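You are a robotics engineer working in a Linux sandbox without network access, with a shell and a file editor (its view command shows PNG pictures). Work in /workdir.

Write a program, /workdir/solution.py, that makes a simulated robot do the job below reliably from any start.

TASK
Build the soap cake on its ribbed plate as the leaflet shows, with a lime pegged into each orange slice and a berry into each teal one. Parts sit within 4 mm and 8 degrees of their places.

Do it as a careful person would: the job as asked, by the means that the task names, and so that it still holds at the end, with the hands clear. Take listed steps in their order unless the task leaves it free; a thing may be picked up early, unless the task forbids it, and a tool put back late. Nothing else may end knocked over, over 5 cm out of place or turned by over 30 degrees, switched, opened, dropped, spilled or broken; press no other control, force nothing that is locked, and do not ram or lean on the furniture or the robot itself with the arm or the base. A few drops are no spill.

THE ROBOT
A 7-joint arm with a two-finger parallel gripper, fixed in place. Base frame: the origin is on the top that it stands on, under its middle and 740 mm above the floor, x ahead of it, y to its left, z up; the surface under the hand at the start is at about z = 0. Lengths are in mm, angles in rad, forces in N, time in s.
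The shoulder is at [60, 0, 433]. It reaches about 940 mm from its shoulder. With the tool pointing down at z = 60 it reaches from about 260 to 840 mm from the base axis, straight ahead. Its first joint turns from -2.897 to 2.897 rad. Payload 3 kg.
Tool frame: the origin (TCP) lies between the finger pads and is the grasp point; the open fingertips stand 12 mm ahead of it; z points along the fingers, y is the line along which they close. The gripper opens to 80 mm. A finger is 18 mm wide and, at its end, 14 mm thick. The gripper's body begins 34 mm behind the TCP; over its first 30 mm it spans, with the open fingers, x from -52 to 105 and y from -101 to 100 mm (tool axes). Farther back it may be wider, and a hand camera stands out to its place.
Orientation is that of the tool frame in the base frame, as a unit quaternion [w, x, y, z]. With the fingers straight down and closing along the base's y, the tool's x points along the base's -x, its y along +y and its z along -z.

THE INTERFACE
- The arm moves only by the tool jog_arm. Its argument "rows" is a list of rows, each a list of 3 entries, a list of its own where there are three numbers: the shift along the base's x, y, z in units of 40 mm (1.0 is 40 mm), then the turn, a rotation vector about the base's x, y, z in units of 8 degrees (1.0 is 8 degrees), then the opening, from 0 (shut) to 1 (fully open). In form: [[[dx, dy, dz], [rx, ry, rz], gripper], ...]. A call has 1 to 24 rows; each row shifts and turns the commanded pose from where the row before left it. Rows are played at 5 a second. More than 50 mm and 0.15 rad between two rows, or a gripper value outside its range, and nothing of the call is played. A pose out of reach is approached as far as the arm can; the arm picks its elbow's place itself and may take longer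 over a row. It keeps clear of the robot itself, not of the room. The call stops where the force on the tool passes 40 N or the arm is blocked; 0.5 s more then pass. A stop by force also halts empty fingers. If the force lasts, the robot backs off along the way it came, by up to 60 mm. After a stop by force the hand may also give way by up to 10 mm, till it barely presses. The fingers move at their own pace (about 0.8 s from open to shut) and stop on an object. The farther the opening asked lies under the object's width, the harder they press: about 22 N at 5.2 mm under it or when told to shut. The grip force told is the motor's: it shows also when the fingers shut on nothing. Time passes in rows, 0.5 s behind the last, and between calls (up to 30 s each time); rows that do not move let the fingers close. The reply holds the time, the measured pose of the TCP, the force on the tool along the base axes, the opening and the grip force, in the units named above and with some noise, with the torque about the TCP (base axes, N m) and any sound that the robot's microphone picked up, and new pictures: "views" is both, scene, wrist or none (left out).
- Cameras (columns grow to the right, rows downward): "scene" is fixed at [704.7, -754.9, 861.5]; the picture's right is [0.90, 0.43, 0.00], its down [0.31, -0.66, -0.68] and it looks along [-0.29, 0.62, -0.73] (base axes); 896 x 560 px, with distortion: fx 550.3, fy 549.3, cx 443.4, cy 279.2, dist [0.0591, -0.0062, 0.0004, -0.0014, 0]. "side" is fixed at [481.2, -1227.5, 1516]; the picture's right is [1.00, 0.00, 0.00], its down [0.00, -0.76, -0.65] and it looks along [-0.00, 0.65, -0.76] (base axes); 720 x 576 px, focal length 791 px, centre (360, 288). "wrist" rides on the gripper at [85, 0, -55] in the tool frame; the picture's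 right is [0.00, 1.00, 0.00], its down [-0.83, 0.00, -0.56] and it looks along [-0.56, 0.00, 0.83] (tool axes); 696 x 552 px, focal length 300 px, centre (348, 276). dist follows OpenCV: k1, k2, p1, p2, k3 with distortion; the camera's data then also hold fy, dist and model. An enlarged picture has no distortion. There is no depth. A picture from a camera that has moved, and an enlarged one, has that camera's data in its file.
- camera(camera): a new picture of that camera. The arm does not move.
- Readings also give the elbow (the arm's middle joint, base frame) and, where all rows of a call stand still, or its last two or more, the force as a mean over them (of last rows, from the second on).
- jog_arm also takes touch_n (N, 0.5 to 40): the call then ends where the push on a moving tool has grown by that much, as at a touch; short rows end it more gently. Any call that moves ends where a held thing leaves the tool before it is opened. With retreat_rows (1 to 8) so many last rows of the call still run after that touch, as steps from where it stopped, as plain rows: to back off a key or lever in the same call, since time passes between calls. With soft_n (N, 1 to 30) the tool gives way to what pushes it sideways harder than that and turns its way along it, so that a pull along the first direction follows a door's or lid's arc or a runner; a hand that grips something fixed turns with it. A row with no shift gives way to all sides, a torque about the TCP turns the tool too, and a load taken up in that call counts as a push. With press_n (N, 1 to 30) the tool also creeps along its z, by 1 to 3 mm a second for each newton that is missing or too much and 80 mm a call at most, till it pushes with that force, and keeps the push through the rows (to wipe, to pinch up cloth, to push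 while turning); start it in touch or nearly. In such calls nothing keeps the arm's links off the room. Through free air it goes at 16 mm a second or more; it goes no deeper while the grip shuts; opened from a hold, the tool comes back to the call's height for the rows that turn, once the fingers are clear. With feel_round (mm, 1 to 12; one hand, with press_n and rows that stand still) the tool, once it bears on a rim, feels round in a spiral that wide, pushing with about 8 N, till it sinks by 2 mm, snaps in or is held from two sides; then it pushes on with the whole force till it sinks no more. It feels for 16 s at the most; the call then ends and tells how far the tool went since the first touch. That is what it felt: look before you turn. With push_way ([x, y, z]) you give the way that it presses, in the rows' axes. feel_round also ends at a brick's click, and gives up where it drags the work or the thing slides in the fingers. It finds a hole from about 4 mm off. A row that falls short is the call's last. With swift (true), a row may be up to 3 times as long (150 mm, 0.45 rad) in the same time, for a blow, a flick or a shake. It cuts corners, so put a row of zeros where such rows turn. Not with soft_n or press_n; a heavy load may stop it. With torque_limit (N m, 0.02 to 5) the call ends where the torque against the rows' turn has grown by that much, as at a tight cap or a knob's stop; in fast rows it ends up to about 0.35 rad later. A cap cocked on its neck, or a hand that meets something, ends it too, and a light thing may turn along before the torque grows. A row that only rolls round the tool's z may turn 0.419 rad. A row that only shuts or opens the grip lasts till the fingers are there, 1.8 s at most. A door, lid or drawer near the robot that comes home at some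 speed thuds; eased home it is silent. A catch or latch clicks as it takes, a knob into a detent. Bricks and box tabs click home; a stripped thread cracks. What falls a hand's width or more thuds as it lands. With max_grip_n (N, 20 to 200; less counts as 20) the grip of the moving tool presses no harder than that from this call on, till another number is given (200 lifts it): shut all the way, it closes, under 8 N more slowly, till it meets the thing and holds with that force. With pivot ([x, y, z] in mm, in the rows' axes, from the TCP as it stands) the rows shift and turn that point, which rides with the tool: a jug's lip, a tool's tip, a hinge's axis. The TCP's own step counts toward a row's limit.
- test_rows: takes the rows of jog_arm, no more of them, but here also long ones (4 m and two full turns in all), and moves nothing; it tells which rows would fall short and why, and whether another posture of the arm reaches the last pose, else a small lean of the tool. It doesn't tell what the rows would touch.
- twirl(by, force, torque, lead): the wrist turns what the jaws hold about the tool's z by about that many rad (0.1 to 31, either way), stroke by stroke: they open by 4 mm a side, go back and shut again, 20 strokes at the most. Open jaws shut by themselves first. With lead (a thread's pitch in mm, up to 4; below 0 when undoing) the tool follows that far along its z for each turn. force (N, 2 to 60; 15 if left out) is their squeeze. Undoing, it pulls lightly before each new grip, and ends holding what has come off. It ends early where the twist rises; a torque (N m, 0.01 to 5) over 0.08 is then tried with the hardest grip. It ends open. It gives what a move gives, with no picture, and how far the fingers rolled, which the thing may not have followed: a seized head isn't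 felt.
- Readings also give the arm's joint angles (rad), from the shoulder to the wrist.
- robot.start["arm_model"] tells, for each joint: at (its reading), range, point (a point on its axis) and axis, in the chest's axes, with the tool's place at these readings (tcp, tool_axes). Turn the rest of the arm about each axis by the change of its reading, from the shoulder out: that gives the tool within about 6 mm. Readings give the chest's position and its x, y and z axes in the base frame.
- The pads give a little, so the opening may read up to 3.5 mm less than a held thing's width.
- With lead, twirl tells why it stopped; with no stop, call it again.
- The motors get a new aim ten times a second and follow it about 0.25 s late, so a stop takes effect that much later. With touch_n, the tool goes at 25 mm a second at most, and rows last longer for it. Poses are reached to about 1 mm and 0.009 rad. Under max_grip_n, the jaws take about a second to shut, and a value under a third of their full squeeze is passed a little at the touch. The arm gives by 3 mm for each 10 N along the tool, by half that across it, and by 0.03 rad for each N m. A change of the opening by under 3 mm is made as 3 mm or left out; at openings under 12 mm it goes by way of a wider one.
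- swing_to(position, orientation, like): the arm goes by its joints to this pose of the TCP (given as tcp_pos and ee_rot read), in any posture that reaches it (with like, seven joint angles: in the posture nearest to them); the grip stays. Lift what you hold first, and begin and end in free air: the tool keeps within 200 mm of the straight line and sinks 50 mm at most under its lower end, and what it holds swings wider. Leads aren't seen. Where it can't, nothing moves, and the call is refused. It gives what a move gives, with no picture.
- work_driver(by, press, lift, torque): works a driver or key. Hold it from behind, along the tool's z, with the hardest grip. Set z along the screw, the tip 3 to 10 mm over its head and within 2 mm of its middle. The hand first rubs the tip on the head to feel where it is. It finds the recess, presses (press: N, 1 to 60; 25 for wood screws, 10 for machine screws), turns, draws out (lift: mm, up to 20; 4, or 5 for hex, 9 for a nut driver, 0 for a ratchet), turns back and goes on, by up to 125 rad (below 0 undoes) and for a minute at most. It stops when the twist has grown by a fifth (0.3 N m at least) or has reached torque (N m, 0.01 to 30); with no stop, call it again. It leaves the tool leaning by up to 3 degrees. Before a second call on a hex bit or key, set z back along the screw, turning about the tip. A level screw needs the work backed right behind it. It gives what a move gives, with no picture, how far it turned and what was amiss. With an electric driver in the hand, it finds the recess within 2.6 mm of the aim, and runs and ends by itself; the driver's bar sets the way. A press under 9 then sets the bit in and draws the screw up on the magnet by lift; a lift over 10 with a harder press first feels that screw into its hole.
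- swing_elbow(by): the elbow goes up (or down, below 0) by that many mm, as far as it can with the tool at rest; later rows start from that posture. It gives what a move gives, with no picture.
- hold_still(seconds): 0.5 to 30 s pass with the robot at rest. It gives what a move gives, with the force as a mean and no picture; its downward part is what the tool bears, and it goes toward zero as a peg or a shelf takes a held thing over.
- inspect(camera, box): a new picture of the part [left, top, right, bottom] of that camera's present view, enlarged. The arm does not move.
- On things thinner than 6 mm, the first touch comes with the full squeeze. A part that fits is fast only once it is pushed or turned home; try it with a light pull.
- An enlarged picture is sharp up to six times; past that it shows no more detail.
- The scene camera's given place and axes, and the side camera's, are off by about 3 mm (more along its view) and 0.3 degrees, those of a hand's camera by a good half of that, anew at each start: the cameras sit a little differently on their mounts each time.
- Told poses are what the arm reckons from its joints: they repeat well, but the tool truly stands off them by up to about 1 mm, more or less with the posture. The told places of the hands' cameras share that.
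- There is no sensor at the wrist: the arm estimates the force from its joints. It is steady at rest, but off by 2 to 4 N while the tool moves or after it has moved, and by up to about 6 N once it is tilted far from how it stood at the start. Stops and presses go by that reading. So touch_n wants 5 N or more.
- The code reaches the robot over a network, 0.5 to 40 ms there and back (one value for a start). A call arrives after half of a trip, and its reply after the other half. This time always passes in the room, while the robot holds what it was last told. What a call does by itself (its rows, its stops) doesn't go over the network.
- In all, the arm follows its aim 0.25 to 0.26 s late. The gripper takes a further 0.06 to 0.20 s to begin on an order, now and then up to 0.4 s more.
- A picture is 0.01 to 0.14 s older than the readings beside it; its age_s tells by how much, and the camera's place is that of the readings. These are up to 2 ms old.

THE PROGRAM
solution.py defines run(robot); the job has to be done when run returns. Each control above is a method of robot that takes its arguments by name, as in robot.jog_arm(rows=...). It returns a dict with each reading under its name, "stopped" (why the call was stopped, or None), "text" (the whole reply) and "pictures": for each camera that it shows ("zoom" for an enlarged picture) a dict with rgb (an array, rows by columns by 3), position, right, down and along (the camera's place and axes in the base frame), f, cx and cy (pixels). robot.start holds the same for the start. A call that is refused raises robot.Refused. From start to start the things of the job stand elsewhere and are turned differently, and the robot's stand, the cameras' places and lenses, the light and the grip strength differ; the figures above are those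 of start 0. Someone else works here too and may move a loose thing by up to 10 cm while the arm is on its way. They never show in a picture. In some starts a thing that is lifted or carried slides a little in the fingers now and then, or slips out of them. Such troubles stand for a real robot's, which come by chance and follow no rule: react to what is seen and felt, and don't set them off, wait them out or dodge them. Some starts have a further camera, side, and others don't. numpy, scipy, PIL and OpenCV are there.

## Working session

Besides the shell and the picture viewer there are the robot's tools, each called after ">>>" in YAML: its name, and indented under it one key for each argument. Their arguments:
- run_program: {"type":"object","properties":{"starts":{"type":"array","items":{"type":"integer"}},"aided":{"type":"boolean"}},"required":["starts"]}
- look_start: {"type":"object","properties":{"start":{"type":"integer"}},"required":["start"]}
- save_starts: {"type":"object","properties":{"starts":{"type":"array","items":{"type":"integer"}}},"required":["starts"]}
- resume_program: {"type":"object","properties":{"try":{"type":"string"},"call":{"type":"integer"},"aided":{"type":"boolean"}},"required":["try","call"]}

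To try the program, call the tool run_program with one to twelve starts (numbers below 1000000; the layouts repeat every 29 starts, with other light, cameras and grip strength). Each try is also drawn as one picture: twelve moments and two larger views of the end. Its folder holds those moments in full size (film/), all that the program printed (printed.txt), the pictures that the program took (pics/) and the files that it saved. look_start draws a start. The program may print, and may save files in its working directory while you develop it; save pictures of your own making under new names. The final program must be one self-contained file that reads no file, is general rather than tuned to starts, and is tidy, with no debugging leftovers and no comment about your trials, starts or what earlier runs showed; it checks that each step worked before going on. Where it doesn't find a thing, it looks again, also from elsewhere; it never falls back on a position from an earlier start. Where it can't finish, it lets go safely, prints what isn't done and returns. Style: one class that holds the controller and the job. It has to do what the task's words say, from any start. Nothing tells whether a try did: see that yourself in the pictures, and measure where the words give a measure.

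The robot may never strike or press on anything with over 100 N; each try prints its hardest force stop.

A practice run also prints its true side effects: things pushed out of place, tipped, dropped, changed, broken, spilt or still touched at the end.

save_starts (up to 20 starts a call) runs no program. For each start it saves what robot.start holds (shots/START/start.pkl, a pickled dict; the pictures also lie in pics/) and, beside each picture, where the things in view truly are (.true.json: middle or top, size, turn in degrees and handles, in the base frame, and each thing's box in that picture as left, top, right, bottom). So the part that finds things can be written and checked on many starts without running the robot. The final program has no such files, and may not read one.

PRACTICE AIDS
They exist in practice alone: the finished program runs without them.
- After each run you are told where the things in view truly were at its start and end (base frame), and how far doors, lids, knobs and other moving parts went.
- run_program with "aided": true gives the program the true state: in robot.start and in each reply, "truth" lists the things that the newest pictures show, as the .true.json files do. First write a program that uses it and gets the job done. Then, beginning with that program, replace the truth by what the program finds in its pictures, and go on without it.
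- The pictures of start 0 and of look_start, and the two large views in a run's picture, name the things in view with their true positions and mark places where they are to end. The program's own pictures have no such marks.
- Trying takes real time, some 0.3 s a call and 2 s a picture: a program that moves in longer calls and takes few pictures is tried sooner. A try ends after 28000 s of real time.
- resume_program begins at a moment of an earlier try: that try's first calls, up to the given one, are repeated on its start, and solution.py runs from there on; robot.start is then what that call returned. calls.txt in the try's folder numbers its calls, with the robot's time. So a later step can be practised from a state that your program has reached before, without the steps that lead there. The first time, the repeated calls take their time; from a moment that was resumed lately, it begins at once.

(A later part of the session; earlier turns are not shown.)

>>> run_program:
  starts: [147,157,146,153,161,166,159,162,167,168,172,173]

```text
start 147: the program ran to its end; ended at 1539 s after 1136 calls; force stops 0; side effects: none; picture: runs/029_start147/film.png
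truly, at the start (base frame, mm): lemongrass soap slice middle [356.0, 219.0, 20.0], turned 63.0 degrees; pegged soap lime middle [161.0, -78.0, 25.0], turned 150.0 degrees; mint soap slice middle [776.0, 401.0, 24.0], turned -76.0 degrees; soap berry middle [209.0, -104.0, 26.0], turned -165.0 degrees; lemongrass soap slice middle [801.0, 114.0, 29.0], turned -132.0 degrees; pegged soap lime middle [224.0, -189.0, 25.0], turned 26.0 degrees; mint soap slice middle [578.0, 402.0, 24.0], turned 36.0 degrees; soap berry middle [503.0, -60.0, 26.0], turned 41.0 degrees; lemongrass soap slice middle [884.0, 212.0, 29.0], turned 28.0 degrees; pegged soap lime middle [445.0, -151.0, 16.0], turned -52.0 degrees; mint soap slice middle [641.0, 114.0, 29.0], turned 57.0 degrees; soap berry middle [395.0, -223.0, 26.0], turned 14.0 degrees; lemongrass soap slice middle [603.0, 182.0, 29.0], turned 135.0 degrees; pegged soap lime middle [465.0, -133.0, 25.0], turned 35.0 degrees; mint soap slice middle [691.0, 212.0, 29.0], turned -80.0 degrees; soap berry middle [554.0, 1.0, 26.0], turned 103.0 degrees
truly, at the end (base frame, mm): lemongrass soap slice middle [505.0, 47.0, 45.0], turned -45.0 degrees; pegged soap lime middle [119.0, -35.0, 7.0], turned 16.0 degrees; mint soap slice middle [465.0, 143.0, 45.0], turned 90.0 degrees; soap berry middle [325.0, -308.0, 26.0], turned 149.0 degrees; lemongrass soap slice middle [425.0, 125.0, 45.0], turned 135.0 degrees; pegged soap lime middle [507.0, 46.0, 69.0], turned 46.0 degrees; mint soap slice middle [465.0, 31.0, 45.0], turned -90.0 degrees; soap berry middle [503.0, -60.0, 26.0], turned 41.0 degrees; lemongrass soap slice middle [425.0, 47.0, 45.0], turned -135.0 degrees; pegged soap lime middle [423.0, 46.0, 69.0],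 turned 134.0 degrees; mint soap slice middle [520.0, 87.0, 45.0], turned 0.0 degrees; soap berry middle [395.0, -223.0, 26.0], turned 14.0 degrees; lemongrass soap slice middle [504.0, 125.0, 45.0], turned 44.0 degrees; pegged soap lime middle [507.0, 128.0, 69.0], turned 135.0 degrees; mint soap slice middle [410.0, 87.0, 45.0], turned 180.0 degrees; soap berry middle [554.0, 1.0, 26.0], turned 103.0 degrees
353MB 1763s 21 setbacks; Not done: lime, berry, berry, berry, berry, cream

start 157: the program ran to its end; ended at 1123 s after 872 calls; force stops 0; side effects: none; picture: runs/029_start157/film.png
truly, at the start (base frame, mm): lemongrass soap slice middle [568.0, 190.0, 29.0], turned 117.0 degrees; pegged soap lime middle [179.0, -37.0, 25.0], turned 162.0 degrees; mint soap slice middle [347.0, 247.0, 20.0], turned 132.0 degrees; soap berry middle [174.0, -157.0, 18.0], turned -47.0 degrees; lemongrass soap slice middle [732.0, 181.0, 29.0], turned 135.0 degrees; pegged soap lime middle [224.0, 5.0, 25.0], turned 106.0 degrees; mint soap slice middle [426.0, 322.0, 20.0], turned -25.0 degrees; soap berry middle [403.0, -25.0, 26.0], turned 90.0 degrees; lemongrass soap slice middle [663.0, 225.0, 29.0], turned 35.0 degrees; pegged soap lime middle [379.0, -141.0, 29.0], turned 74.0 degrees; mint soap slice middle [662.0, 103.0, 29.0], turned 49.0 degrees; soap berry middle [250.0, -204.0, 26.0], turned -63.0 degrees; lemongrass soap slice middle [600.0, 2.0, 29.0], turned 70.0 degrees; pegged soap lime middle [438.0, -49.0, 16.0], turned -154.0 degrees; mint soap slice middle [805.0, 361.0, 26.0], turned 59.0 degrees; soap berry middle [507.0, -67.0, 26.0], turned -103.0 degrees
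truly, at the end (base frame, mm): lemongrass soap slice middle [505.0, 47.0, 45.0], turned -45.0 degrees; pegged soap lime middle [507.0, 46.0, 69.0], turned -135.0 degrees; mint soap slice middle [521.0, 87.0, 45.0], turned 0.0 degrees; soap berry middle [524.0, 87.0, 70.0], turned 15.0 degrees; lemongrass soap slice middle [425.0, 126.0, 45.0], turned 135.0 degrees; pegged soap lime middle [423.0, 128.0, 69.0], turned -135.0 degrees; mint soap slice middle [464.0, 30.0, 45.0], turned -90.0 degrees; soap berry middle [464.0, 146.0, 70.0], turned 6.0 degrees; lemongrass soap slice middle [504.0, 126.0, 45.0], turned 45.0 degrees; pegged soap lime middle [425.0, 46.0, 69.0], turned 135.0 degrees; mint soap slice middle [465.0, 143.0, 45.0], turned 91.0 degrees; soap berry middle [465.0, 27.0, 70.0], turned 92.0 degrees; lemongrass soap slice middle [427.0, 47.0, 45.0], turned -135.0 degrees; pegged soap lime middle [506.0, 128.0, 69.0], turned -45.0 degrees; mint soap slice middle [409.0, 87.0, 45.0], turned 180.0 degrees; soap berry middle [407.0, 86.0, 70.0], turned -63.0 degrees
350MB 1449s 2 setbacks; The cake is complete.

start 146: the program ran to its end; ended at 1031 s after 799 calls; force stops 0; side effects: none; picture: runs/029_start146/film.png
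truly, at the start (base frame, mm): lemongrass soap slice middle [553.0, 213.0, 29.0], turned -68.0 degrees; pegged soap lime middle [175.0, 11.0, 16.0], turned -42.0 degrees; mint soap slice middle [444.0, 281.0, 23.0], turned -107.0 degrees; soap berry middle [201.0, 78.0, 9.0], turned -30.0 degrees; lemongrass soap slice middle [865.0, 212.0, 29.0], turned 43.0 degrees; pegged soap lime middle [173.0, -66.0, 25.0], turned -178.0 degrees; mint soap slice middle [577.0, 405.0, 24.0], turned -98.0 degrees; soap berry middle [409.0, -30.0, 26.0], turned -124.0 degrees; lemongrass soap slice middle [838.0, 332.0, 25.0], turned 155.0 degrees; pegged soap lime middle [483.0, -93.0, 25.0], turned -171.0 degrees; mint soap slice middle [664.0, 134.0, 29.0], turned -123.0 degrees; soap berry middle [368.0, -258.0, 26.0], turned -160.0 degrees; lemongrass soap slice middle [627.0, -14.0, 29.0], turned -45.0 degrees; pegged soap lime middle [533.0, -51.0, 25.0], turned -126.0 degrees; mint soap slice middle [738.0, 176.0, 29.0], turned -128.0 degrees; soap berry middle [496.0, -145.0, 26.0], turned 52.0 degrees
truly, at the end (base frame, mm): lemongrass soap slice middle [425.0, 46.0, 45.0], turned -136.0 degrees; pegged soap lime middle [423.0, 127.0, 69.0], turned 46.0 degrees; mint soap slice middle [410.0, 86.0, 45.0], turned -180.0 degrees; soap berry middle [522.0, 86.0, 70.0], turned 45.0 degrees; lemongrass soap slice middle [505.0, 47.0, 45.0], turned -46.0 degrees; pegged soap lime middle [507.0, 45.0, 69.0], turned 45.0 degrees; mint soap slice middle [464.0, 30.0, 45.0], turned -90.0 degrees; soap berry middle [464.0, 27.0, 70.0], turned 110.0 degrees; lemongrass soap slice middle [426.0, 125.0, 45.0], turned 135.0 degrees; pegged soap lime middle [424.0, 45.0,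 69.0], turned -45.0 degrees; mint soap slice middle [465.0, 142.0, 45.0], turned 90.0 degrees; soap berry middle [408.0, 86.0, 70.0], turned -143.0 degrees; lemongrass soap slice middle [504.0, 125.0, 45.0], turned 45.0 degrees; pegged soap lime middle [506.0, 126.0, 69.0], turned -45.0 degrees; mint soap slice middle [520.0, 86.0, 45.0], turned 0.0 degrees; soap berry middle [465.0, 145.0, 70.0], turned 162.0 degrees
349MB 1378s 2 setbacks; The cake is complete.

start 153: the program ran to its end; ended at 952 s after 769 calls; force stops 0; side effects: none; picture: runs/029_start153/film.png
truly, at the start (base frame, mm): lemongrass soap slice middle [432.0, 251.0, 25.0], turned -45.0 degrees; pegged soap lime middle [187.0, 11.0, 16.0], turned 140.0 degrees; mint soap slice middle [767.0, 398.0, 26.0], turned 141.0 degrees; soap berry middle [233.0, -155.0, 26.0], turned 115.0 degrees; lemongrass soap slice middle [836.0, 332.0, 26.0], turned 9.0 degrees; pegged soap lime middle [192.0, -125.0, 25.0], turned -46.0 degrees; mint soap slice middle [625.0, 346.0, 29.0], turned 48.0 degrees; soap berry middle [600.0, 48.0, 26.0], turned -142.0 degrees; lemongrass soap slice middle [730.0, 309.0, 29.0], turned 135.0 degrees; pegged soap lime middle [502.0, -122.0, 25.0], turned -153.0 degrees; mint soap slice middle [602.0, 157.0, 29.0], turned -70.0 degrees; soap berry middle [375.0, -213.0, 26.0], turned -92.0 degrees; lemongrass soap slice middle [563.0, -24.0, 29.0], turned 175.0 degrees; pegged soap lime middle [443.0, -207.0, 25.0], turned -24.0 degrees; mint soap slice middle [667.0, 246.0, 29.0], turned 135.0 degrees; soap berry middle [412.0, -166.0, 26.0], turned 79.0 degrees
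truly, at the end (base frame, mm): lemongrass soap slice middle [425.0, 47.0, 45.0], turned -135.0 degrees; pegged soap lime middle [423.0, 126.0, 69.0], turned -135.0 degrees; mint soap slice middle [466.0, 31.0, 45.0], turned -90.0 degrees; soap berry middle [465.0, 28.0, 70.0], turned 85.0 degrees; lemongrass soap slice middle [425.0, 125.0, 45.0], turned 135.0 degrees; pegged soap lime middle [508.0, 45.0, 69.0], turned -135.0 degrees; mint soap slice middle [521.0, 87.0, 45.0], turned 1.0 degrees; soap berry middle [524.0, 87.0, 70.0], turned -103.0 degrees; lemongrass soap slice middle [505.0, 126.0, 45.0], turned 46.0 degrees; pegged soap lime middle [506.0, 128.0, 69.0], turned -45.0 degrees; mint soap slice middle [410.0, 86.0, 45.0], turned 180.0 degrees; soap berry middle [464.0, 145.0, 70.0], turned -11.0 degrees; lemongrass soap slice middle [505.0, 47.0, 45.0], turned -45.0 degrees; pegged soap lime middle [424.0, 46.0, 69.0], turned 135.0 degrees; mint soap slice middle [465.0, 143.0, 45.0], turned 91.0 degrees; soap berry middle [407.0, 87.0, 70.0], turned 113.0 degrees
345MB 1265s 2 setbacks; The cake is complete.

start 161: the program ran to its end; ended at 946 s after 765 calls; force stops 0; side effects: none; picture: runs/029_start161/film.png
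truly, at the start (base frame, mm): lemongrass soap slice middle [549.0, 394.0, 20.0], turned 15.0 degrees; pegged soap lime middle [395.0, 205.0, 16.0], turned 177.0 degrees; mint soap slice middle [460.0, 329.0, 20.0], turned -30.0 degrees; soap berry middle [279.0, 63.0, 26.0], turned 102.0 degrees; lemongrass soap slice middle [750.0, 153.0, 29.0], turned 127.0 degrees; pegged soap lime middle [194.0, -40.0, 25.0], turned -20.0 degrees; mint soap slice middle [706.0, 467.0, 26.0], turned -30.0 degrees; soap berry middle [527.0, -79.0, 26.0], turned -144.0 degrees; lemongrass soap slice middle [733.0, 287.0, 29.0], turned 124.0 degrees; pegged soap lime middle [327.0, -88.0, 29.0], turned -135.0 degrees; mint soap slice middle [662.0, 94.0, 29.0], turned -150.0 degrees; soap berry middle [303.0, -224.0, 26.0], turned -55.0 degrees; lemongrass soap slice middle [594.0, 204.0, 29.0], turned 55.0 degrees; pegged soap lime middle [595.0, 6.0, 25.0], turned 167.0 degrees; mint soap slice middle [667.0, 246.0, 29.0], turned 135.0 degrees; soap berry middle [435.0, -195.0, 26.0], turned -123.0 degrees
truly, at the end (base frame, mm): lemongrass soap slice middle [503.0, 47.0, 45.0], turned -45.0 degrees; pegged soap lime middle [425.0, 46.0, 69.0], turned 134.0 degrees; mint soap slice middle [521.0, 86.0, 45.0], turned -1.0 degrees; soap berry middle [464.0, 144.0, 70.0], turned 72.0 degrees; lemongrass soap slice middle [504.0, 125.0, 45.0], turned 45.0 degrees; pegged soap lime middle [422.0, 128.0, 69.0], turned -135.0 degrees; mint soap slice middle [464.0, 141.0, 45.0], turned 90.0 degrees; soap berry middle [523.0, 86.0, 70.0], turned -117.0 degrees; lemongrass soap slice middle [425.0, 126.0, 45.0], turned 136.0 degrees; pegged soap lime middle [505.0, 45.0, 69.0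], turned -135.0 degrees; mint soap slice middle [464.0, 30.0, 45.0], turned -90.0 degrees; soap berry middle [464.0, 27.0, 70.0], turned -36.0 degrees; lemongrass soap slice middle [426.0, 47.0, 45.0], turned -135.0 degrees; pegged soap lime middle [506.0, 128.0, 69.0], turned 134.0 degrees; mint soap slice middle [410.0, 85.0, 45.0], turned -180.0 degrees; soap berry middle [408.0, 85.0, 70.0], turned -122.0 degrees
371MB 1301s 1 setbacks; The cake is complete.

start 166: the program ran to its end; ended at 1338 s after 1031 calls; force stops 0; side effects: none; picture: runs/029_start166/film.png
truly, at the start (base frame, mm): lemongrass soap slice middle [346.0, 239.0, 20.0], turned 48.0 degrees; pegged soap lime middle [167.0, -37.0, 16.0], turned 78.0 degrees; mint soap slice middle [456.0, 446.0, 20.0], turned -50.0 degrees; soap berry middle [293.0, 148.0, 17.0], turned -37.0 degrees; lemongrass soap slice middle [754.0, 177.0, 29.0], turned 146.0 degrees; pegged soap lime middle [246.0, 62.0, 8.0], turned 155.0 degrees; mint soap slice middle [601.0, 284.0, 29.0], turned 151.0 degrees; soap berry middle [501.0, -67.0, 26.0], turned -9.0 degrees; lemongrass soap slice middle [840.0, 333.0, 25.0], turned 171.0 degrees; pegged soap lime middle [506.0, -144.0, 25.0], turned 97.0 degrees; mint soap slice middle [605.0, -18.0, 29.0], turned 32.0 degrees; soap berry middle [385.0, -211.0, 26.0], turned 114.0 degrees; lemongrass soap slice middle [645.0, 157.0, 29.0], turned 49.0 degrees; pegged soap lime middle [473.0, -131.0, 16.0], turned -68.0 degrees; mint soap slice middle [667.0, 246.0, 29.0], turned 135.0 degrees; soap berry middle [404.0, -3.0, 26.0], turned -96.0 degrees
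truly, at the end (base frame, mm): lemongrass soap slice middle [506.0, 47.0, 45.0], turned -44.0 degrees; pegged soap lime middle [424.0, 126.0, 69.0], turned -135.0 degrees; mint soap slice middle [410.0, 86.0, 45.0], turned -180.0 degrees; soap berry middle [467.0, 27.0, 70.0], turned -15.0 degrees; lemongrass soap slice middle [425.0, 125.0, 45.0], turned 135.0 degrees; pegged soap lime middle [425.0, 44.0, 69.0], turned 135.0 degrees; mint soap slice middle [466.0, 30.0, 45.0], turned -90.0 degrees; soap berry middle [464.0, 143.0, 70.0], turned 26.0 degrees; lemongrass soap slice middle [505.0, 126.0, 45.0], turned 45.0 degrees; pegged soap lime middle [507.0, 46.0, 69.0], turned -135.0 degrees; mint soap slice middle [522.0, 87.0, 45.0], turned 0.0 degrees; soap berry middle [407.0, 86.0, 70.0], turned 169.0 degrees; lemongrass soap slice middle [426.0, 46.0, 45.0], turned -135.0 degrees; pegged soap lime middle [507.0, 127.0, 69.0], turned 134.0 degrees; mint soap slice middle [465.0, 142.0, 45.0], turned 90.0 degrees; soap berry middle [524.0, 87.0, 70.0], turned 123.0 degrees
352MB 1649s 6 setbacks; The cake is complete.

start 159: the program ran to its end; ended at 1140 s after 953 calls; force stops 0; side effects: none; picture: runs/029_start159/film.png
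truly, at the start (base frame, mm): lemongrass soap slice middle [624.0, 304.0, 29.0], turned -141.0 degrees; pegged soap lime middle [196.0, -121.0, 25.0], turned 77.0 degrees; mint soap slice middle [671.0, 406.0, 29.0], turned -62.0 degrees; soap berry middle [344.0, 163.0, 17.0], turned 126.0 degrees; lemongrass soap slice middle [768.0, 152.0, 29.0], turned 23.0 degrees; pegged soap lime middle [260.0, 102.0, 16.0], turned 40.0 degrees; mint soap slice middle [390.0, 302.0, 20.0], turned 47.0 degrees; soap berry middle [549.0, -110.0, 26.0], turned -76.0 degrees; lemongrass soap slice middle [730.0, 309.0, 29.0], turned 135.0 degrees; pegged soap lime middle [473.0, -144.0, 25.0], turned 113.0 degrees; mint soap slice middle [638.0, 44.0, 29.0], turned -15.0 degrees; soap berry middle [395.0, -217.0, 26.0], turned 88.0 degrees; lemongrass soap slice middle [603.0, 182.0, 29.0], turned 135.0 degrees; pegged soap lime middle [516.0, -51.0, 25.0], turned 25.0 degrees; mint soap slice middle [667.0, 246.0, 29.0], turned 135.0 degrees; soap berry middle [463.0, -94.0, 26.0], turned 59.0 degrees
truly, at the end (base frame, mm): lemongrass soap slice middle [504.0, 48.0, 45.0], turned -45.0 degrees; pegged soap lime middle [425.0, 128.0, 69.0], turned -135.0 degrees; mint soap slice middle [465.0, 30.0, 45.0], turned -90.0 degrees; soap berry middle [464.0, 28.0, 70.0], turned -143.0 degrees; lemongrass soap slice middle [504.0, 127.0, 45.0], turned 45.0 degrees; pegged soap lime middle [506.0, 46.0, 69.0], turned 44.0 degrees; mint soap slice middle [409.0, 87.0, 45.0], turned -180.0 degrees; soap berry middle [522.0, 87.0, 70.0], turned -123.0 degrees; lemongrass soap slice middle [426.0, 126.0, 45.0], turned 135.0 degrees; pegged soap lime middle [424.0, 45.0, 69.0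], turned -45.0 degrees; mint soap slice middle [520.0, 87.0, 45.0], turned 0.0 degrees; soap berry middle [465.0, 146.0, 70.0], turned 140.0 degrees; lemongrass soap slice middle [426.0, 47.0, 45.0], turned -135.0 degrees; pegged soap lime middle [506.0, 129.0, 69.0], turned 135.0 degrees; mint soap slice middle [465.0, 143.0, 45.0], turned 90.0 degrees; soap berry middle [406.0, 87.0, 70.0], turned 42.0 degrees
346MB 1494s 4 setbacks; The cake is complete.

start 162: the program ran to its end; ended at 1086 s after 880 calls; force stops 0; side effects: none; picture: runs/029_start162/film.png
truly, at the start (base frame, mm): lemongrass soap slice middle [168.0, 364.0, 29.0], turned 23.0 degrees; pegged soap lime middle [179.0, -117.0, 25.0], turned 37.0 degrees; mint soap slice middle [84.0, 537.0, 20.0], turned -138.0 degrees; soap berry middle [235.0, 64.0, 26.0], turned 116.0 degrees; lemongrass soap slice middle [389.0, 445.0, 29.0], turned -180.0 degrees; pegged soap lime middle [284.0, -149.0, 25.0], turned -83.0 degrees; mint soap slice middle [277.0, 563.0, 29.0], turned -126.0 degrees; soap berry middle [410.0, 284.0, 26.0], turned -85.0 degrees; lemongrass soap slice middle [488.0, 448.0, 29.0], turned -172.0 degrees; pegged soap lime middle [345.0, 77.0, 16.0], turned 1.0 degrees; mint soap slice middle [437.0, 361.0, 29.0], turned -150.0 degrees; soap berry middle [354.0, -162.0, 26.0], turned 89.0 degrees; lemongrass soap slice middle [297.0, 355.0, 29.0], turned -180.0 degrees; pegged soap lime middle [452.0, 112.0, 25.0], turned -99.0 degrees; mint soap slice middle [306.0, 462.0, 29.0], turned 140.0 degrees; soap berry middle [423.0, 204.0, 26.0], turned 119.0 degrees
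truly, at the end (base frame, mm): lemongrass soap slice middle [212.0, 190.0, 45.0], turned -180.0 degrees; pegged soap lime middle [210.0, 191.0, 69.0], turned 90.0 degrees; mint soap slice middle [228.0, 151.0, 45.0], turned -135.0 degrees; soap berry middle [226.0, 148.0, 70.0], turned -150.0 degrees; lemongrass soap slice middle [324.0, 190.0, 45.0], turned 1.0 degrees; pegged soap lime middle [267.0, 132.0, 69.0], turned 0.0 degrees; mint soap slice middle [307.0, 230.0, 45.0], turned 45.0 degrees; soap berry middle [309.0, 232.0, 70.0], turned -37.0 degrees; lemongrass soap slice middle [268.0, 247.0, 45.0], turned 90.0 degrees; pegged soap lime middle [327.0, 191.0, 69.0], turned 89.0 degrees; mint soap slice middle [228.0, 230.0, 45.0], turned 135.0 degrees; soap berry middle [226.0, 232.0, 70.0], turned 121.0 degrees; lemongrass soap slice middle [267.0, 134.0, 45.0], turned -90.0 degrees; pegged soap lime middle [268.0, 250.0, 69.0], turned 0.0 degrees; mint soap slice middle [307.0, 150.0, 45.0], turned -45.0 degrees; soap berry middle [309.0, 149.0, 70.0], turned 135.0 degrees
363MB 1406s 0 setbacks; The cake is complete.

start 167: the program ran to its end; ended at 1067 s after 840 calls; force stops 0; side effects: none; picture: runs/029_start167/film.png
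truly, at the start (base frame, mm): lemongrass soap slice middle [551.0, 233.0, 29.0], turned -42.0 degrees; pegged soap lime middle [356.0, 26.0, 16.0], turned -39.0 degrees; mint soap slice middle [732.0, 439.0, 25.0], turned -79.0 degrees; soap berry middle [199.0, -127.0, 26.0], turned 128.0 degrees; lemongrass soap slice middle [880.0, 240.0, 29.0], turned 152.0 degrees; pegged soap lime middle [214.0, 6.0, 14.0], turned -44.0 degrees; mint soap slice middle [605.0, 413.0, 27.0], turned -168.0 degrees; soap berry middle [486.0, -152.0, 26.0], turned 69.0 degrees; lemongrass soap slice middle [802.0, 154.0, 29.0], turned -44.0 degrees; pegged soap lime middle [327.0, -88.0, 29.0], turned -135.0 degrees; mint soap slice middle [697.0, 125.0, 29.0], turned 172.0 degrees; soap berry middle [378.0, -208.0, 26.0], turned -78.0 degrees; lemongrass soap slice middle [648.0, 219.0, 29.0], turned 49.0 degrees; pegged soap lime middle [430.0, -59.0, 25.0], turned 24.0 degrees; mint soap slice middle [718.0, 271.0, 29.0], turned 149.0 degrees; soap berry middle [505.0, -93.0, 26.0], turned -98.0 degrees
truly, at the end (base frame, mm): lemongrass soap slice middle [425.0, 47.0, 45.0], turned -136.0 degrees; pegged soap lime middle [505.0, 127.0, 69.0], turned -45.0 degrees; mint soap slice middle [409.0, 86.0, 45.0], turned -180.0 degrees; soap berry middle [464.0, 27.0, 70.0], turned -39.0 degrees; lemongrass soap slice middle [504.0, 48.0, 45.0], turned -45.0 degrees; pegged soap lime middle [423.0, 45.0, 69.0], turned -45.0 degrees; mint soap slice middle [464.0, 143.0, 45.0], turned 90.0 degrees; soap berry middle [464.0, 145.0, 70.0], turned 127.0 degrees; lemongrass soap slice middle [425.0, 126.0, 45.0], turned 136.0 degrees; pegged soap lime middle [423.0, 127.0, 69.0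], turned -135.0 degrees; mint soap slice middle [464.0, 30.0, 45.0], turned -90.0 degrees; soap berry middle [406.0, 86.0, 70.0], turned -41.0 degrees; lemongrass soap slice middle [503.0, 125.0, 45.0], turned 45.0 degrees; pegged soap lime middle [506.0, 46.0, 69.0], turned 45.0 degrees; mint soap slice middle [522.0, 87.0, 45.0], turned 0.0 degrees; soap berry middle [524.0, 87.0, 70.0], turned -98.0 degrees
377MB 1380s 1 setbacks; The cake is complete.

start 168: the program ran to its end; ended at 1228 s after 973 calls; force stops 0; side effects: none; picture: runs/029_start168/film.png
truly, at the start (base frame, mm): lemongrass soap slice middle [450.0, 277.0, 23.0], turned -140.0 degrees; pegged soap lime middle [235.0, 8.0, 25.0], turned -123.0 degrees; mint soap slice middle [375.0, 205.0, 23.0], turned -116.0 degrees; soap berry middle [228.0, 101.0, 9.0], turned 43.0 degrees; lemongrass soap slice middle [767.0, 216.0, 29.0], turned 135.0 degrees; pegged soap lime middle [236.0, -76.0, 25.0], turned -127.0 degrees; mint soap slice middle [592.0, 399.0, 26.0], turned 27.0 degrees; soap berry middle [641.0, -19.0, 26.0], turned -124.0 degrees; lemongrass soap slice middle [812.0, 397.0, 29.0], turned 12.0 degrees; pegged soap lime middle [532.0, -60.0, 25.0], turned -129.0 degrees; mint soap slice middle [703.0, 152.0, 29.0], turned 135.0 degrees; soap berry middle [322.0, -92.0, 30.0], turned -135.0 degrees; lemongrass soap slice middle [676.0, 254.0, 29.0], turned -97.0 degrees; pegged soap lime middle [440.0, 28.0, 16.0], turned 134.0 degrees; mint soap slice middle [823.0, 165.0, 29.0], turned 123.0 degrees; soap berry middle [488.0, -163.0, 26.0], turned 110.0 degrees
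truly, at the end (base frame, mm): lemongrass soap slice middle [539.0, 82.0, 45.0], turned -45.0 degrees; pegged soap lime middle [541.0, 80.0, 69.0], turned -135.0 degrees; mint soap slice middle [500.0, 177.0, 45.0], turned 90.0 degrees; soap berry middle [499.0, 62.0, 70.0], turned 169.0 degrees; lemongrass soap slice middle [461.0, 161.0, 45.0], turned 135.0 degrees; pegged soap lime middle [460.0, 163.0, 69.0], turned -135.0 degrees; mint soap slice middle [500.0, 65.0, 45.0], turned -90.0 degrees; soap berry middle [560.0, 121.0, 70.0], turned -90.0 degrees; lemongrass soap slice middle [540.0, 161.0, 45.0], turned 45.0 degrees; pegged soap lime middle [459.0, 81.0, 69.0], turned -44.0 degrees; mint soap slice middle [444.0, 121.0, 45.0], turned -180.0 degrees; soap berry middle [442.0, 120.0, 70.0], turned -112.0 degrees; lemongrass soap slice middle [461.0, 82.0, 45.0], turned -136.0 degrees; pegged soap lime middle [542.0, 162.0, 69.0], turned -45.0 degrees; mint soap slice middle [557.0, 121.0, 45.0], turned -1.0 degrees; soap berry middle [500.0, 179.0, 70.0], turned -131.0 degrees
376MB 1566s 5 setbacks; The cake is complete.

start 172: the program ran to its end; ended at 1407 s after 1112 calls; force stops 0; side effects: none; picture: runs/029_start172/film.png
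truly, at the start (base frame, mm): lemongrass soap slice middle [491.0, 343.0, 20.0], turned 52.0 degrees; pegged soap lime middle [427.0, 213.0, 25.0], turned 135.0 degrees; mint soap slice middle [585.0, 286.0, 29.0], turned -42.0 degrees; soap berry middle [200.0, 45.0, 9.0], turned 50.0 degrees; lemongrass soap slice middle [826.0, 172.0, 29.0], turned -135.0 degrees; pegged soap lime middle [182.0, -29.0, 14.0], turned -43.0 degrees; mint soap slice middle [713.0, 414.0, 29.0], turned -136.0 degrees; soap berry middle [593.0, -62.0, 26.0], turned 80.0 degrees; lemongrass soap slice middle [693.0, 222.0, 29.0], turned -154.0 degrees; pegged soap lime middle [477.0, -138.0, 25.0], turned -53.0 degrees; mint soap slice middle [739.0, 109.0, 29.0], turned -143.0 degrees; soap berry middle [267.0, -177.0, 26.0], turned -46.0 degrees; lemongrass soap slice middle [603.0, 182.0, 29.0], turned 135.0 degrees; pegged soap lime middle [518.0, -68.0, 25.0], turned -157.0 degrees; mint soap slice middle [812.0, 349.0, 27.0], turned 70.0 degrees; soap berry middle [581.0, -19.0, 26.0], turned 29.0 degrees
truly, at the end (base frame, mm): lemongrass soap slice middle [425.0, 47.0, 45.0], turned -135.0 degrees; pegged soap lime middle [424.0, 128.0, 69.0], turned 45.0 degrees; mint soap slice middle [409.0, 87.0, 45.0], turned 180.0 degrees; soap berry middle [524.0, 88.0, 70.0], turned -5.0 degrees; lemongrass soap slice middle [504.0, 127.0, 45.0], turned 45.0 degrees; pegged soap lime middle [506.0, 129.0, 69.0], turned 135.0 degrees; mint soap slice middle [465.0, 143.0, 45.0], turned 90.0 degrees; soap berry middle [406.0, 87.0, 70.0], turned 110.0 degrees; lemongrass soap slice middle [505.0, 48.0, 45.0], turned -45.0 degrees; pegged soap lime middle [507.0, 45.0, 69.0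], turned -135.0 degrees; mint soap slice middle [521.0, 87.0, 45.0], turned 0.0 degrees; soap berry middle [466.0, 29.0, 70.0], turned -177.0 degrees; lemongrass soap slice middle [425.0, 127.0, 45.0], turned 135.0 degrees; pegged soap lime middle [423.0, 46.0, 69.0], turned -45.0 degrees; mint soap slice middle [465.0, 31.0, 45.0], turned -89.0 degrees; soap berry middle [465.0, 146.0, 70.0], turned -65.0 degrees
391MB 1727s 5 setbacks; The cake is complete.

start 173: the program ran to its end; ended at 1093 s after 852 calls; force stops 0; side effects: none; picture: runs/029_start173/film.png
truly, at the start (base frame, mm): lemongrass soap slice middle [531.0, 378.0, 29.0], turned -175.0 degrees; pegged soap lime middle [195.0, 86.0, 16.0], turned 167.0 degrees; mint soap slice middle [614.0, 557.0, 20.0], turned -77.0 degrees; soap berry middle [274.0, 167.0, 17.0], turned 179.0 degrees; lemongrass soap slice middle [767.0, 287.0, 29.0], turned 135.0 degrees; pegged soap lime middle [221.0, -45.0, 25.0], turned 100.0 degrees; mint soap slice middle [644.0, 435.0, 29.0], turned 39.0 degrees; soap berry middle [507.0, 87.0, 18.0], turned -46.0 degrees; lemongrass soap slice middle [870.0, 257.0, 29.0], turned 124.0 degrees; pegged soap lime middle [542.0, -16.0, 25.0], turned -71.0 degrees; mint soap slice middle [600.0, 86.0, 29.0], turned -162.0 degrees; soap berry middle [379.0, -140.0, 26.0], turned 15.0 degrees; lemongrass soap slice middle [724.0, 194.0, 29.0], turned -61.0 degrees; pegged soap lime middle [509.0, -64.0, 25.0], turned -135.0 degrees; mint soap slice middle [702.0, 352.0, 29.0], turned 135.0 degrees; soap berry middle [415.0, -35.0, 30.0], turned -135.0 degrees
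truly, at the end (base frame, mm): lemongrass soap slice middle [461.0, 232.0, 45.0], turned 136.0 degrees; pegged soap lime middle [459.0, 235.0, 69.0], turned -135.0 degrees; mint soap slice middle [444.0, 192.0, 45.0], turned -180.0 degrees; soap berry middle [441.0, 192.0, 70.0], turned 159.0 degrees; lemongrass soap slice middle [460.0, 153.0, 45.0], turned -135.0 degrees; pegged soap lime middle [542.0, 151.0, 69.0], turned -135.0 degrees; mint soap slice middle [500.0, 136.0, 45.0], turned -90.0 degrees; soap berry middle [500.0, 132.0, 70.0], turned 155.0 degrees; lemongrass soap slice middle [539.0, 232.0, 45.0], turned 45.0 degrees; pegged soap lime middle [542.0, 234.0, 69.0], turned 135.0 degrees; mint soap slice middle [556.0, 192.0, 45.0], turned 0.0 degrees; soap berry middle [499.0, 252.0, 70.0], turned 155.0 degrees; lemongrass soap slice middle [540.0, 153.0, 45.0], turned -44.0 degrees; pegged soap lime middle [458.0, 152.0, 69.0], turned -45.0 degrees; mint soap slice middle [500.0, 249.0, 45.0], turned 90.0 degrees; soap berry middle [559.0, 192.0, 70.0], turned -122.0 degrees
345MB 1411s 3 setbacks; The cake is complete.
```

```bash
cd /workdir; cp -r src src_029; python tmp/lg.py 029 147 | head -120
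```

```text
== 029_start147
   132 rec lime [ 227. -172.3 40. ] t14 h0 sup 0.00 n3 #12
   132 survey 17 plate [465. 86.7] corr [-0.9 2.7 0.8] gains [0.9 0.9 0.9]
   132 SEARCH [505. 46. 0.] {'lime': 1}
   184 rec lime [ 465.2 -132.5 25.4] t0 h-145 sup 0.85 n3 #19
 336 PICK teal [775.8 401.5 24.2] t15 h-76 cost 5.3 w53/79 [777. 404. 47.] lean 24 cam 23 sl 6 -> [465. 143. 25.] t0 l38 2s #44 call 283
   367 fit check_load teal #47 d [-1.2 -0.2 -0.3] r [ 0.7 -4.4 1. ] sup 0.75
   367 ### Setback: a teal part slid in the fingers.
   386 hole confirm #50 [-1.8 1.5 -0. ]
 455 PICK teal [640.2 114. 29.3] t0 h57 cost 0.9 w53/79 [640. 114. 46.] lean 0 cam 0 sl -0 -> [521. 87. 25.] t0 l0 1s #61 call 373
   486 descend [521. 87. 63.] lean 0 cam 0 sl 0 to -0.7 short 1.9 err [ 0.6 -0.4] 0.3deg F [-1.4 -0.6 -0.7] STOP
   489 descend [522. 88. 63.] lean 0 cam 0 sl 0 to -0.7 short 2.0 err [-0.3 -0.8] 0.4deg F [-1.4 -0.4 1.1] STOP
       (x1 more)
   514 hole measure_holes #70 [-0.4 -0. 2. ]
 514 PICK teal [462.8 144.1 47.4] t0 h90 cost 1.5 w53/61 [463. 144. 55.] lean 0 cam 0 sl 0 -> [465. 143. 25.] t0 l0 1s #77 call 421
   520 fit reach_for teal #78 d [-1.3 -0. 0.2] r [-0.3 0.1 1.2] sup 0.61
 653 PICK lime [ 444.5 -151. 16.5] t95 h144 cost 2.9 w32/40 [ 445. -154. 24.] lean 2 cam 1 sl 1 -> [630. 221. 18.] t94 l3 11s #110 call 524
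   708 rec lime [629. 238.2 16.9] t92 h-156 sup 0.99 n3 #114
 812 PICK berry [ 208.5 -103.7 26.1] t0 h1 cost 1.6 w20/46 [ 210. -105. 41.] lean 15 cam 15 sl -0 -> [630. 237. 9.] t0 l15 10s #133 call 644
   828 test_rows would fall short: row 1, 2 (row 1: the arm would meet the robot's body; short by 9.0 mm and 0.0 rad; another posture of the arm reaches the last pose)
   828 ### Setback: the arm cannot go straight down here.
 828 PICK berry [ 208.6 -103.6 26.1] t0 h2 cost 3.3 w20/46 [ 213. -103. 40.] lean 15 cam 15 sl -0 way [44. 1.] -> [ 325. -308. 9.] t0 l15 9s #135 call
   841 REFUSED swing_to it found no way there; nothing moved [-1.01, 0.27, 0.22, 2.88, -1.44, 0.1, 0.96] [-1.53, 0.3, 0.79, 2.95, -1.18, 0.43, 0.41]
   883 rec berry [ 324.9 -307.5 25.2] t0 h-3 sup 0.97 n3 #139
 883 PICK lime [160.3 -78.2 25.5] t0 h-29 cost 13.0 w45/71 [167. -81. 31.] lean 43 cam 43 sl -0 way [ 80. -35.] -> [423. 128. 53.] t5 l38 4s #140 call
   910 SEARCH [161. -78. 9.] {'lime': 1}
   938 REFUSED swing_to it found no way there; nothing moved [-2.4, 1.5, 1.87, 2.89, -0.87, 1.87, -2.18] [-2.4, 1.43, 1.56, 2.93, -1.17, 1.73, -2.21]
   943 ### Setback: the fingers missed a lime part.
   943 SEARCH [ 306. -151. 0.] {'lime': 1}
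   972 REFUSED swing_to it found no way there; nothing moved [-2.42, 1.51, 1.88, 2.89, -0.87, 1.88, -2.2] [-2.42, 1.44, 1.56, 2.93, -1.17, 1.75, -2.23]
   977 ### Setback: not found yet: lime.
   977 SEARCH [365. 188. 0.] {'lime': 1}
   998 ### Setback: not found yet: lime.
   998 SEARCH [646. -97. 0.] {'lime': 1}
   1014 ### Setback: not found yet: lime.
   1014 SEARCH [505. 46. 0.] {'lime': 1}
   1036 REFUSED swing_to it found no way there; nothing moved [-1.67, 0.89, 1.13, 2.74, -0.73, 1.42, -2.28] [-2.38, 1.42, 1.56, 2.92, -1.16, 1.71, -2.21]
   1042 REFUSED swing_to it found no way there; nothing moved [-2.49, 0.75, 1.82, 2.99, -0.79, 1.17, -2.52] [-2.1, 1.44, 1.57, 2.93, -1.19, 1.78, -2.31]
   1046 rec lime [119.2 -34.7 8.7] t92 h-160 sup 1.05 n2 #142
   1046 ### Setback: no grasp for any lime part.
   1046 SEARCH [705. 243. 0.] {'lime': 1}
   1069 ### Setback: not found yet: lime.
   1069 SEARCH [ 306. -151. 0.] {'lime': 1}
   1096 REFUSED swing_to it found no way there; nothing moved [-2.34, 1.45, 2.17, 2.74, -0.57, 1.98, -2.18] [-2.39, 1.47, 1.55, 2.91, -1.18, 1.77, -2.21]
   1102 REFUSED swing_to it found no way there; nothing moved [-2.49, 0.77, 1.8, 2.98, -0.81, 1.19, -2.52] [-2.12, 1.44, 1.57, 2.92, -1.19, 1.78, -2.33]
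   1106 rec lime [119.1 -34.6 8.4] t92 h-162 sup 1.06 n2 #144
... 42 more; last:    1539 ### Not done: lime, berry, berry, berry, berry, cream
```

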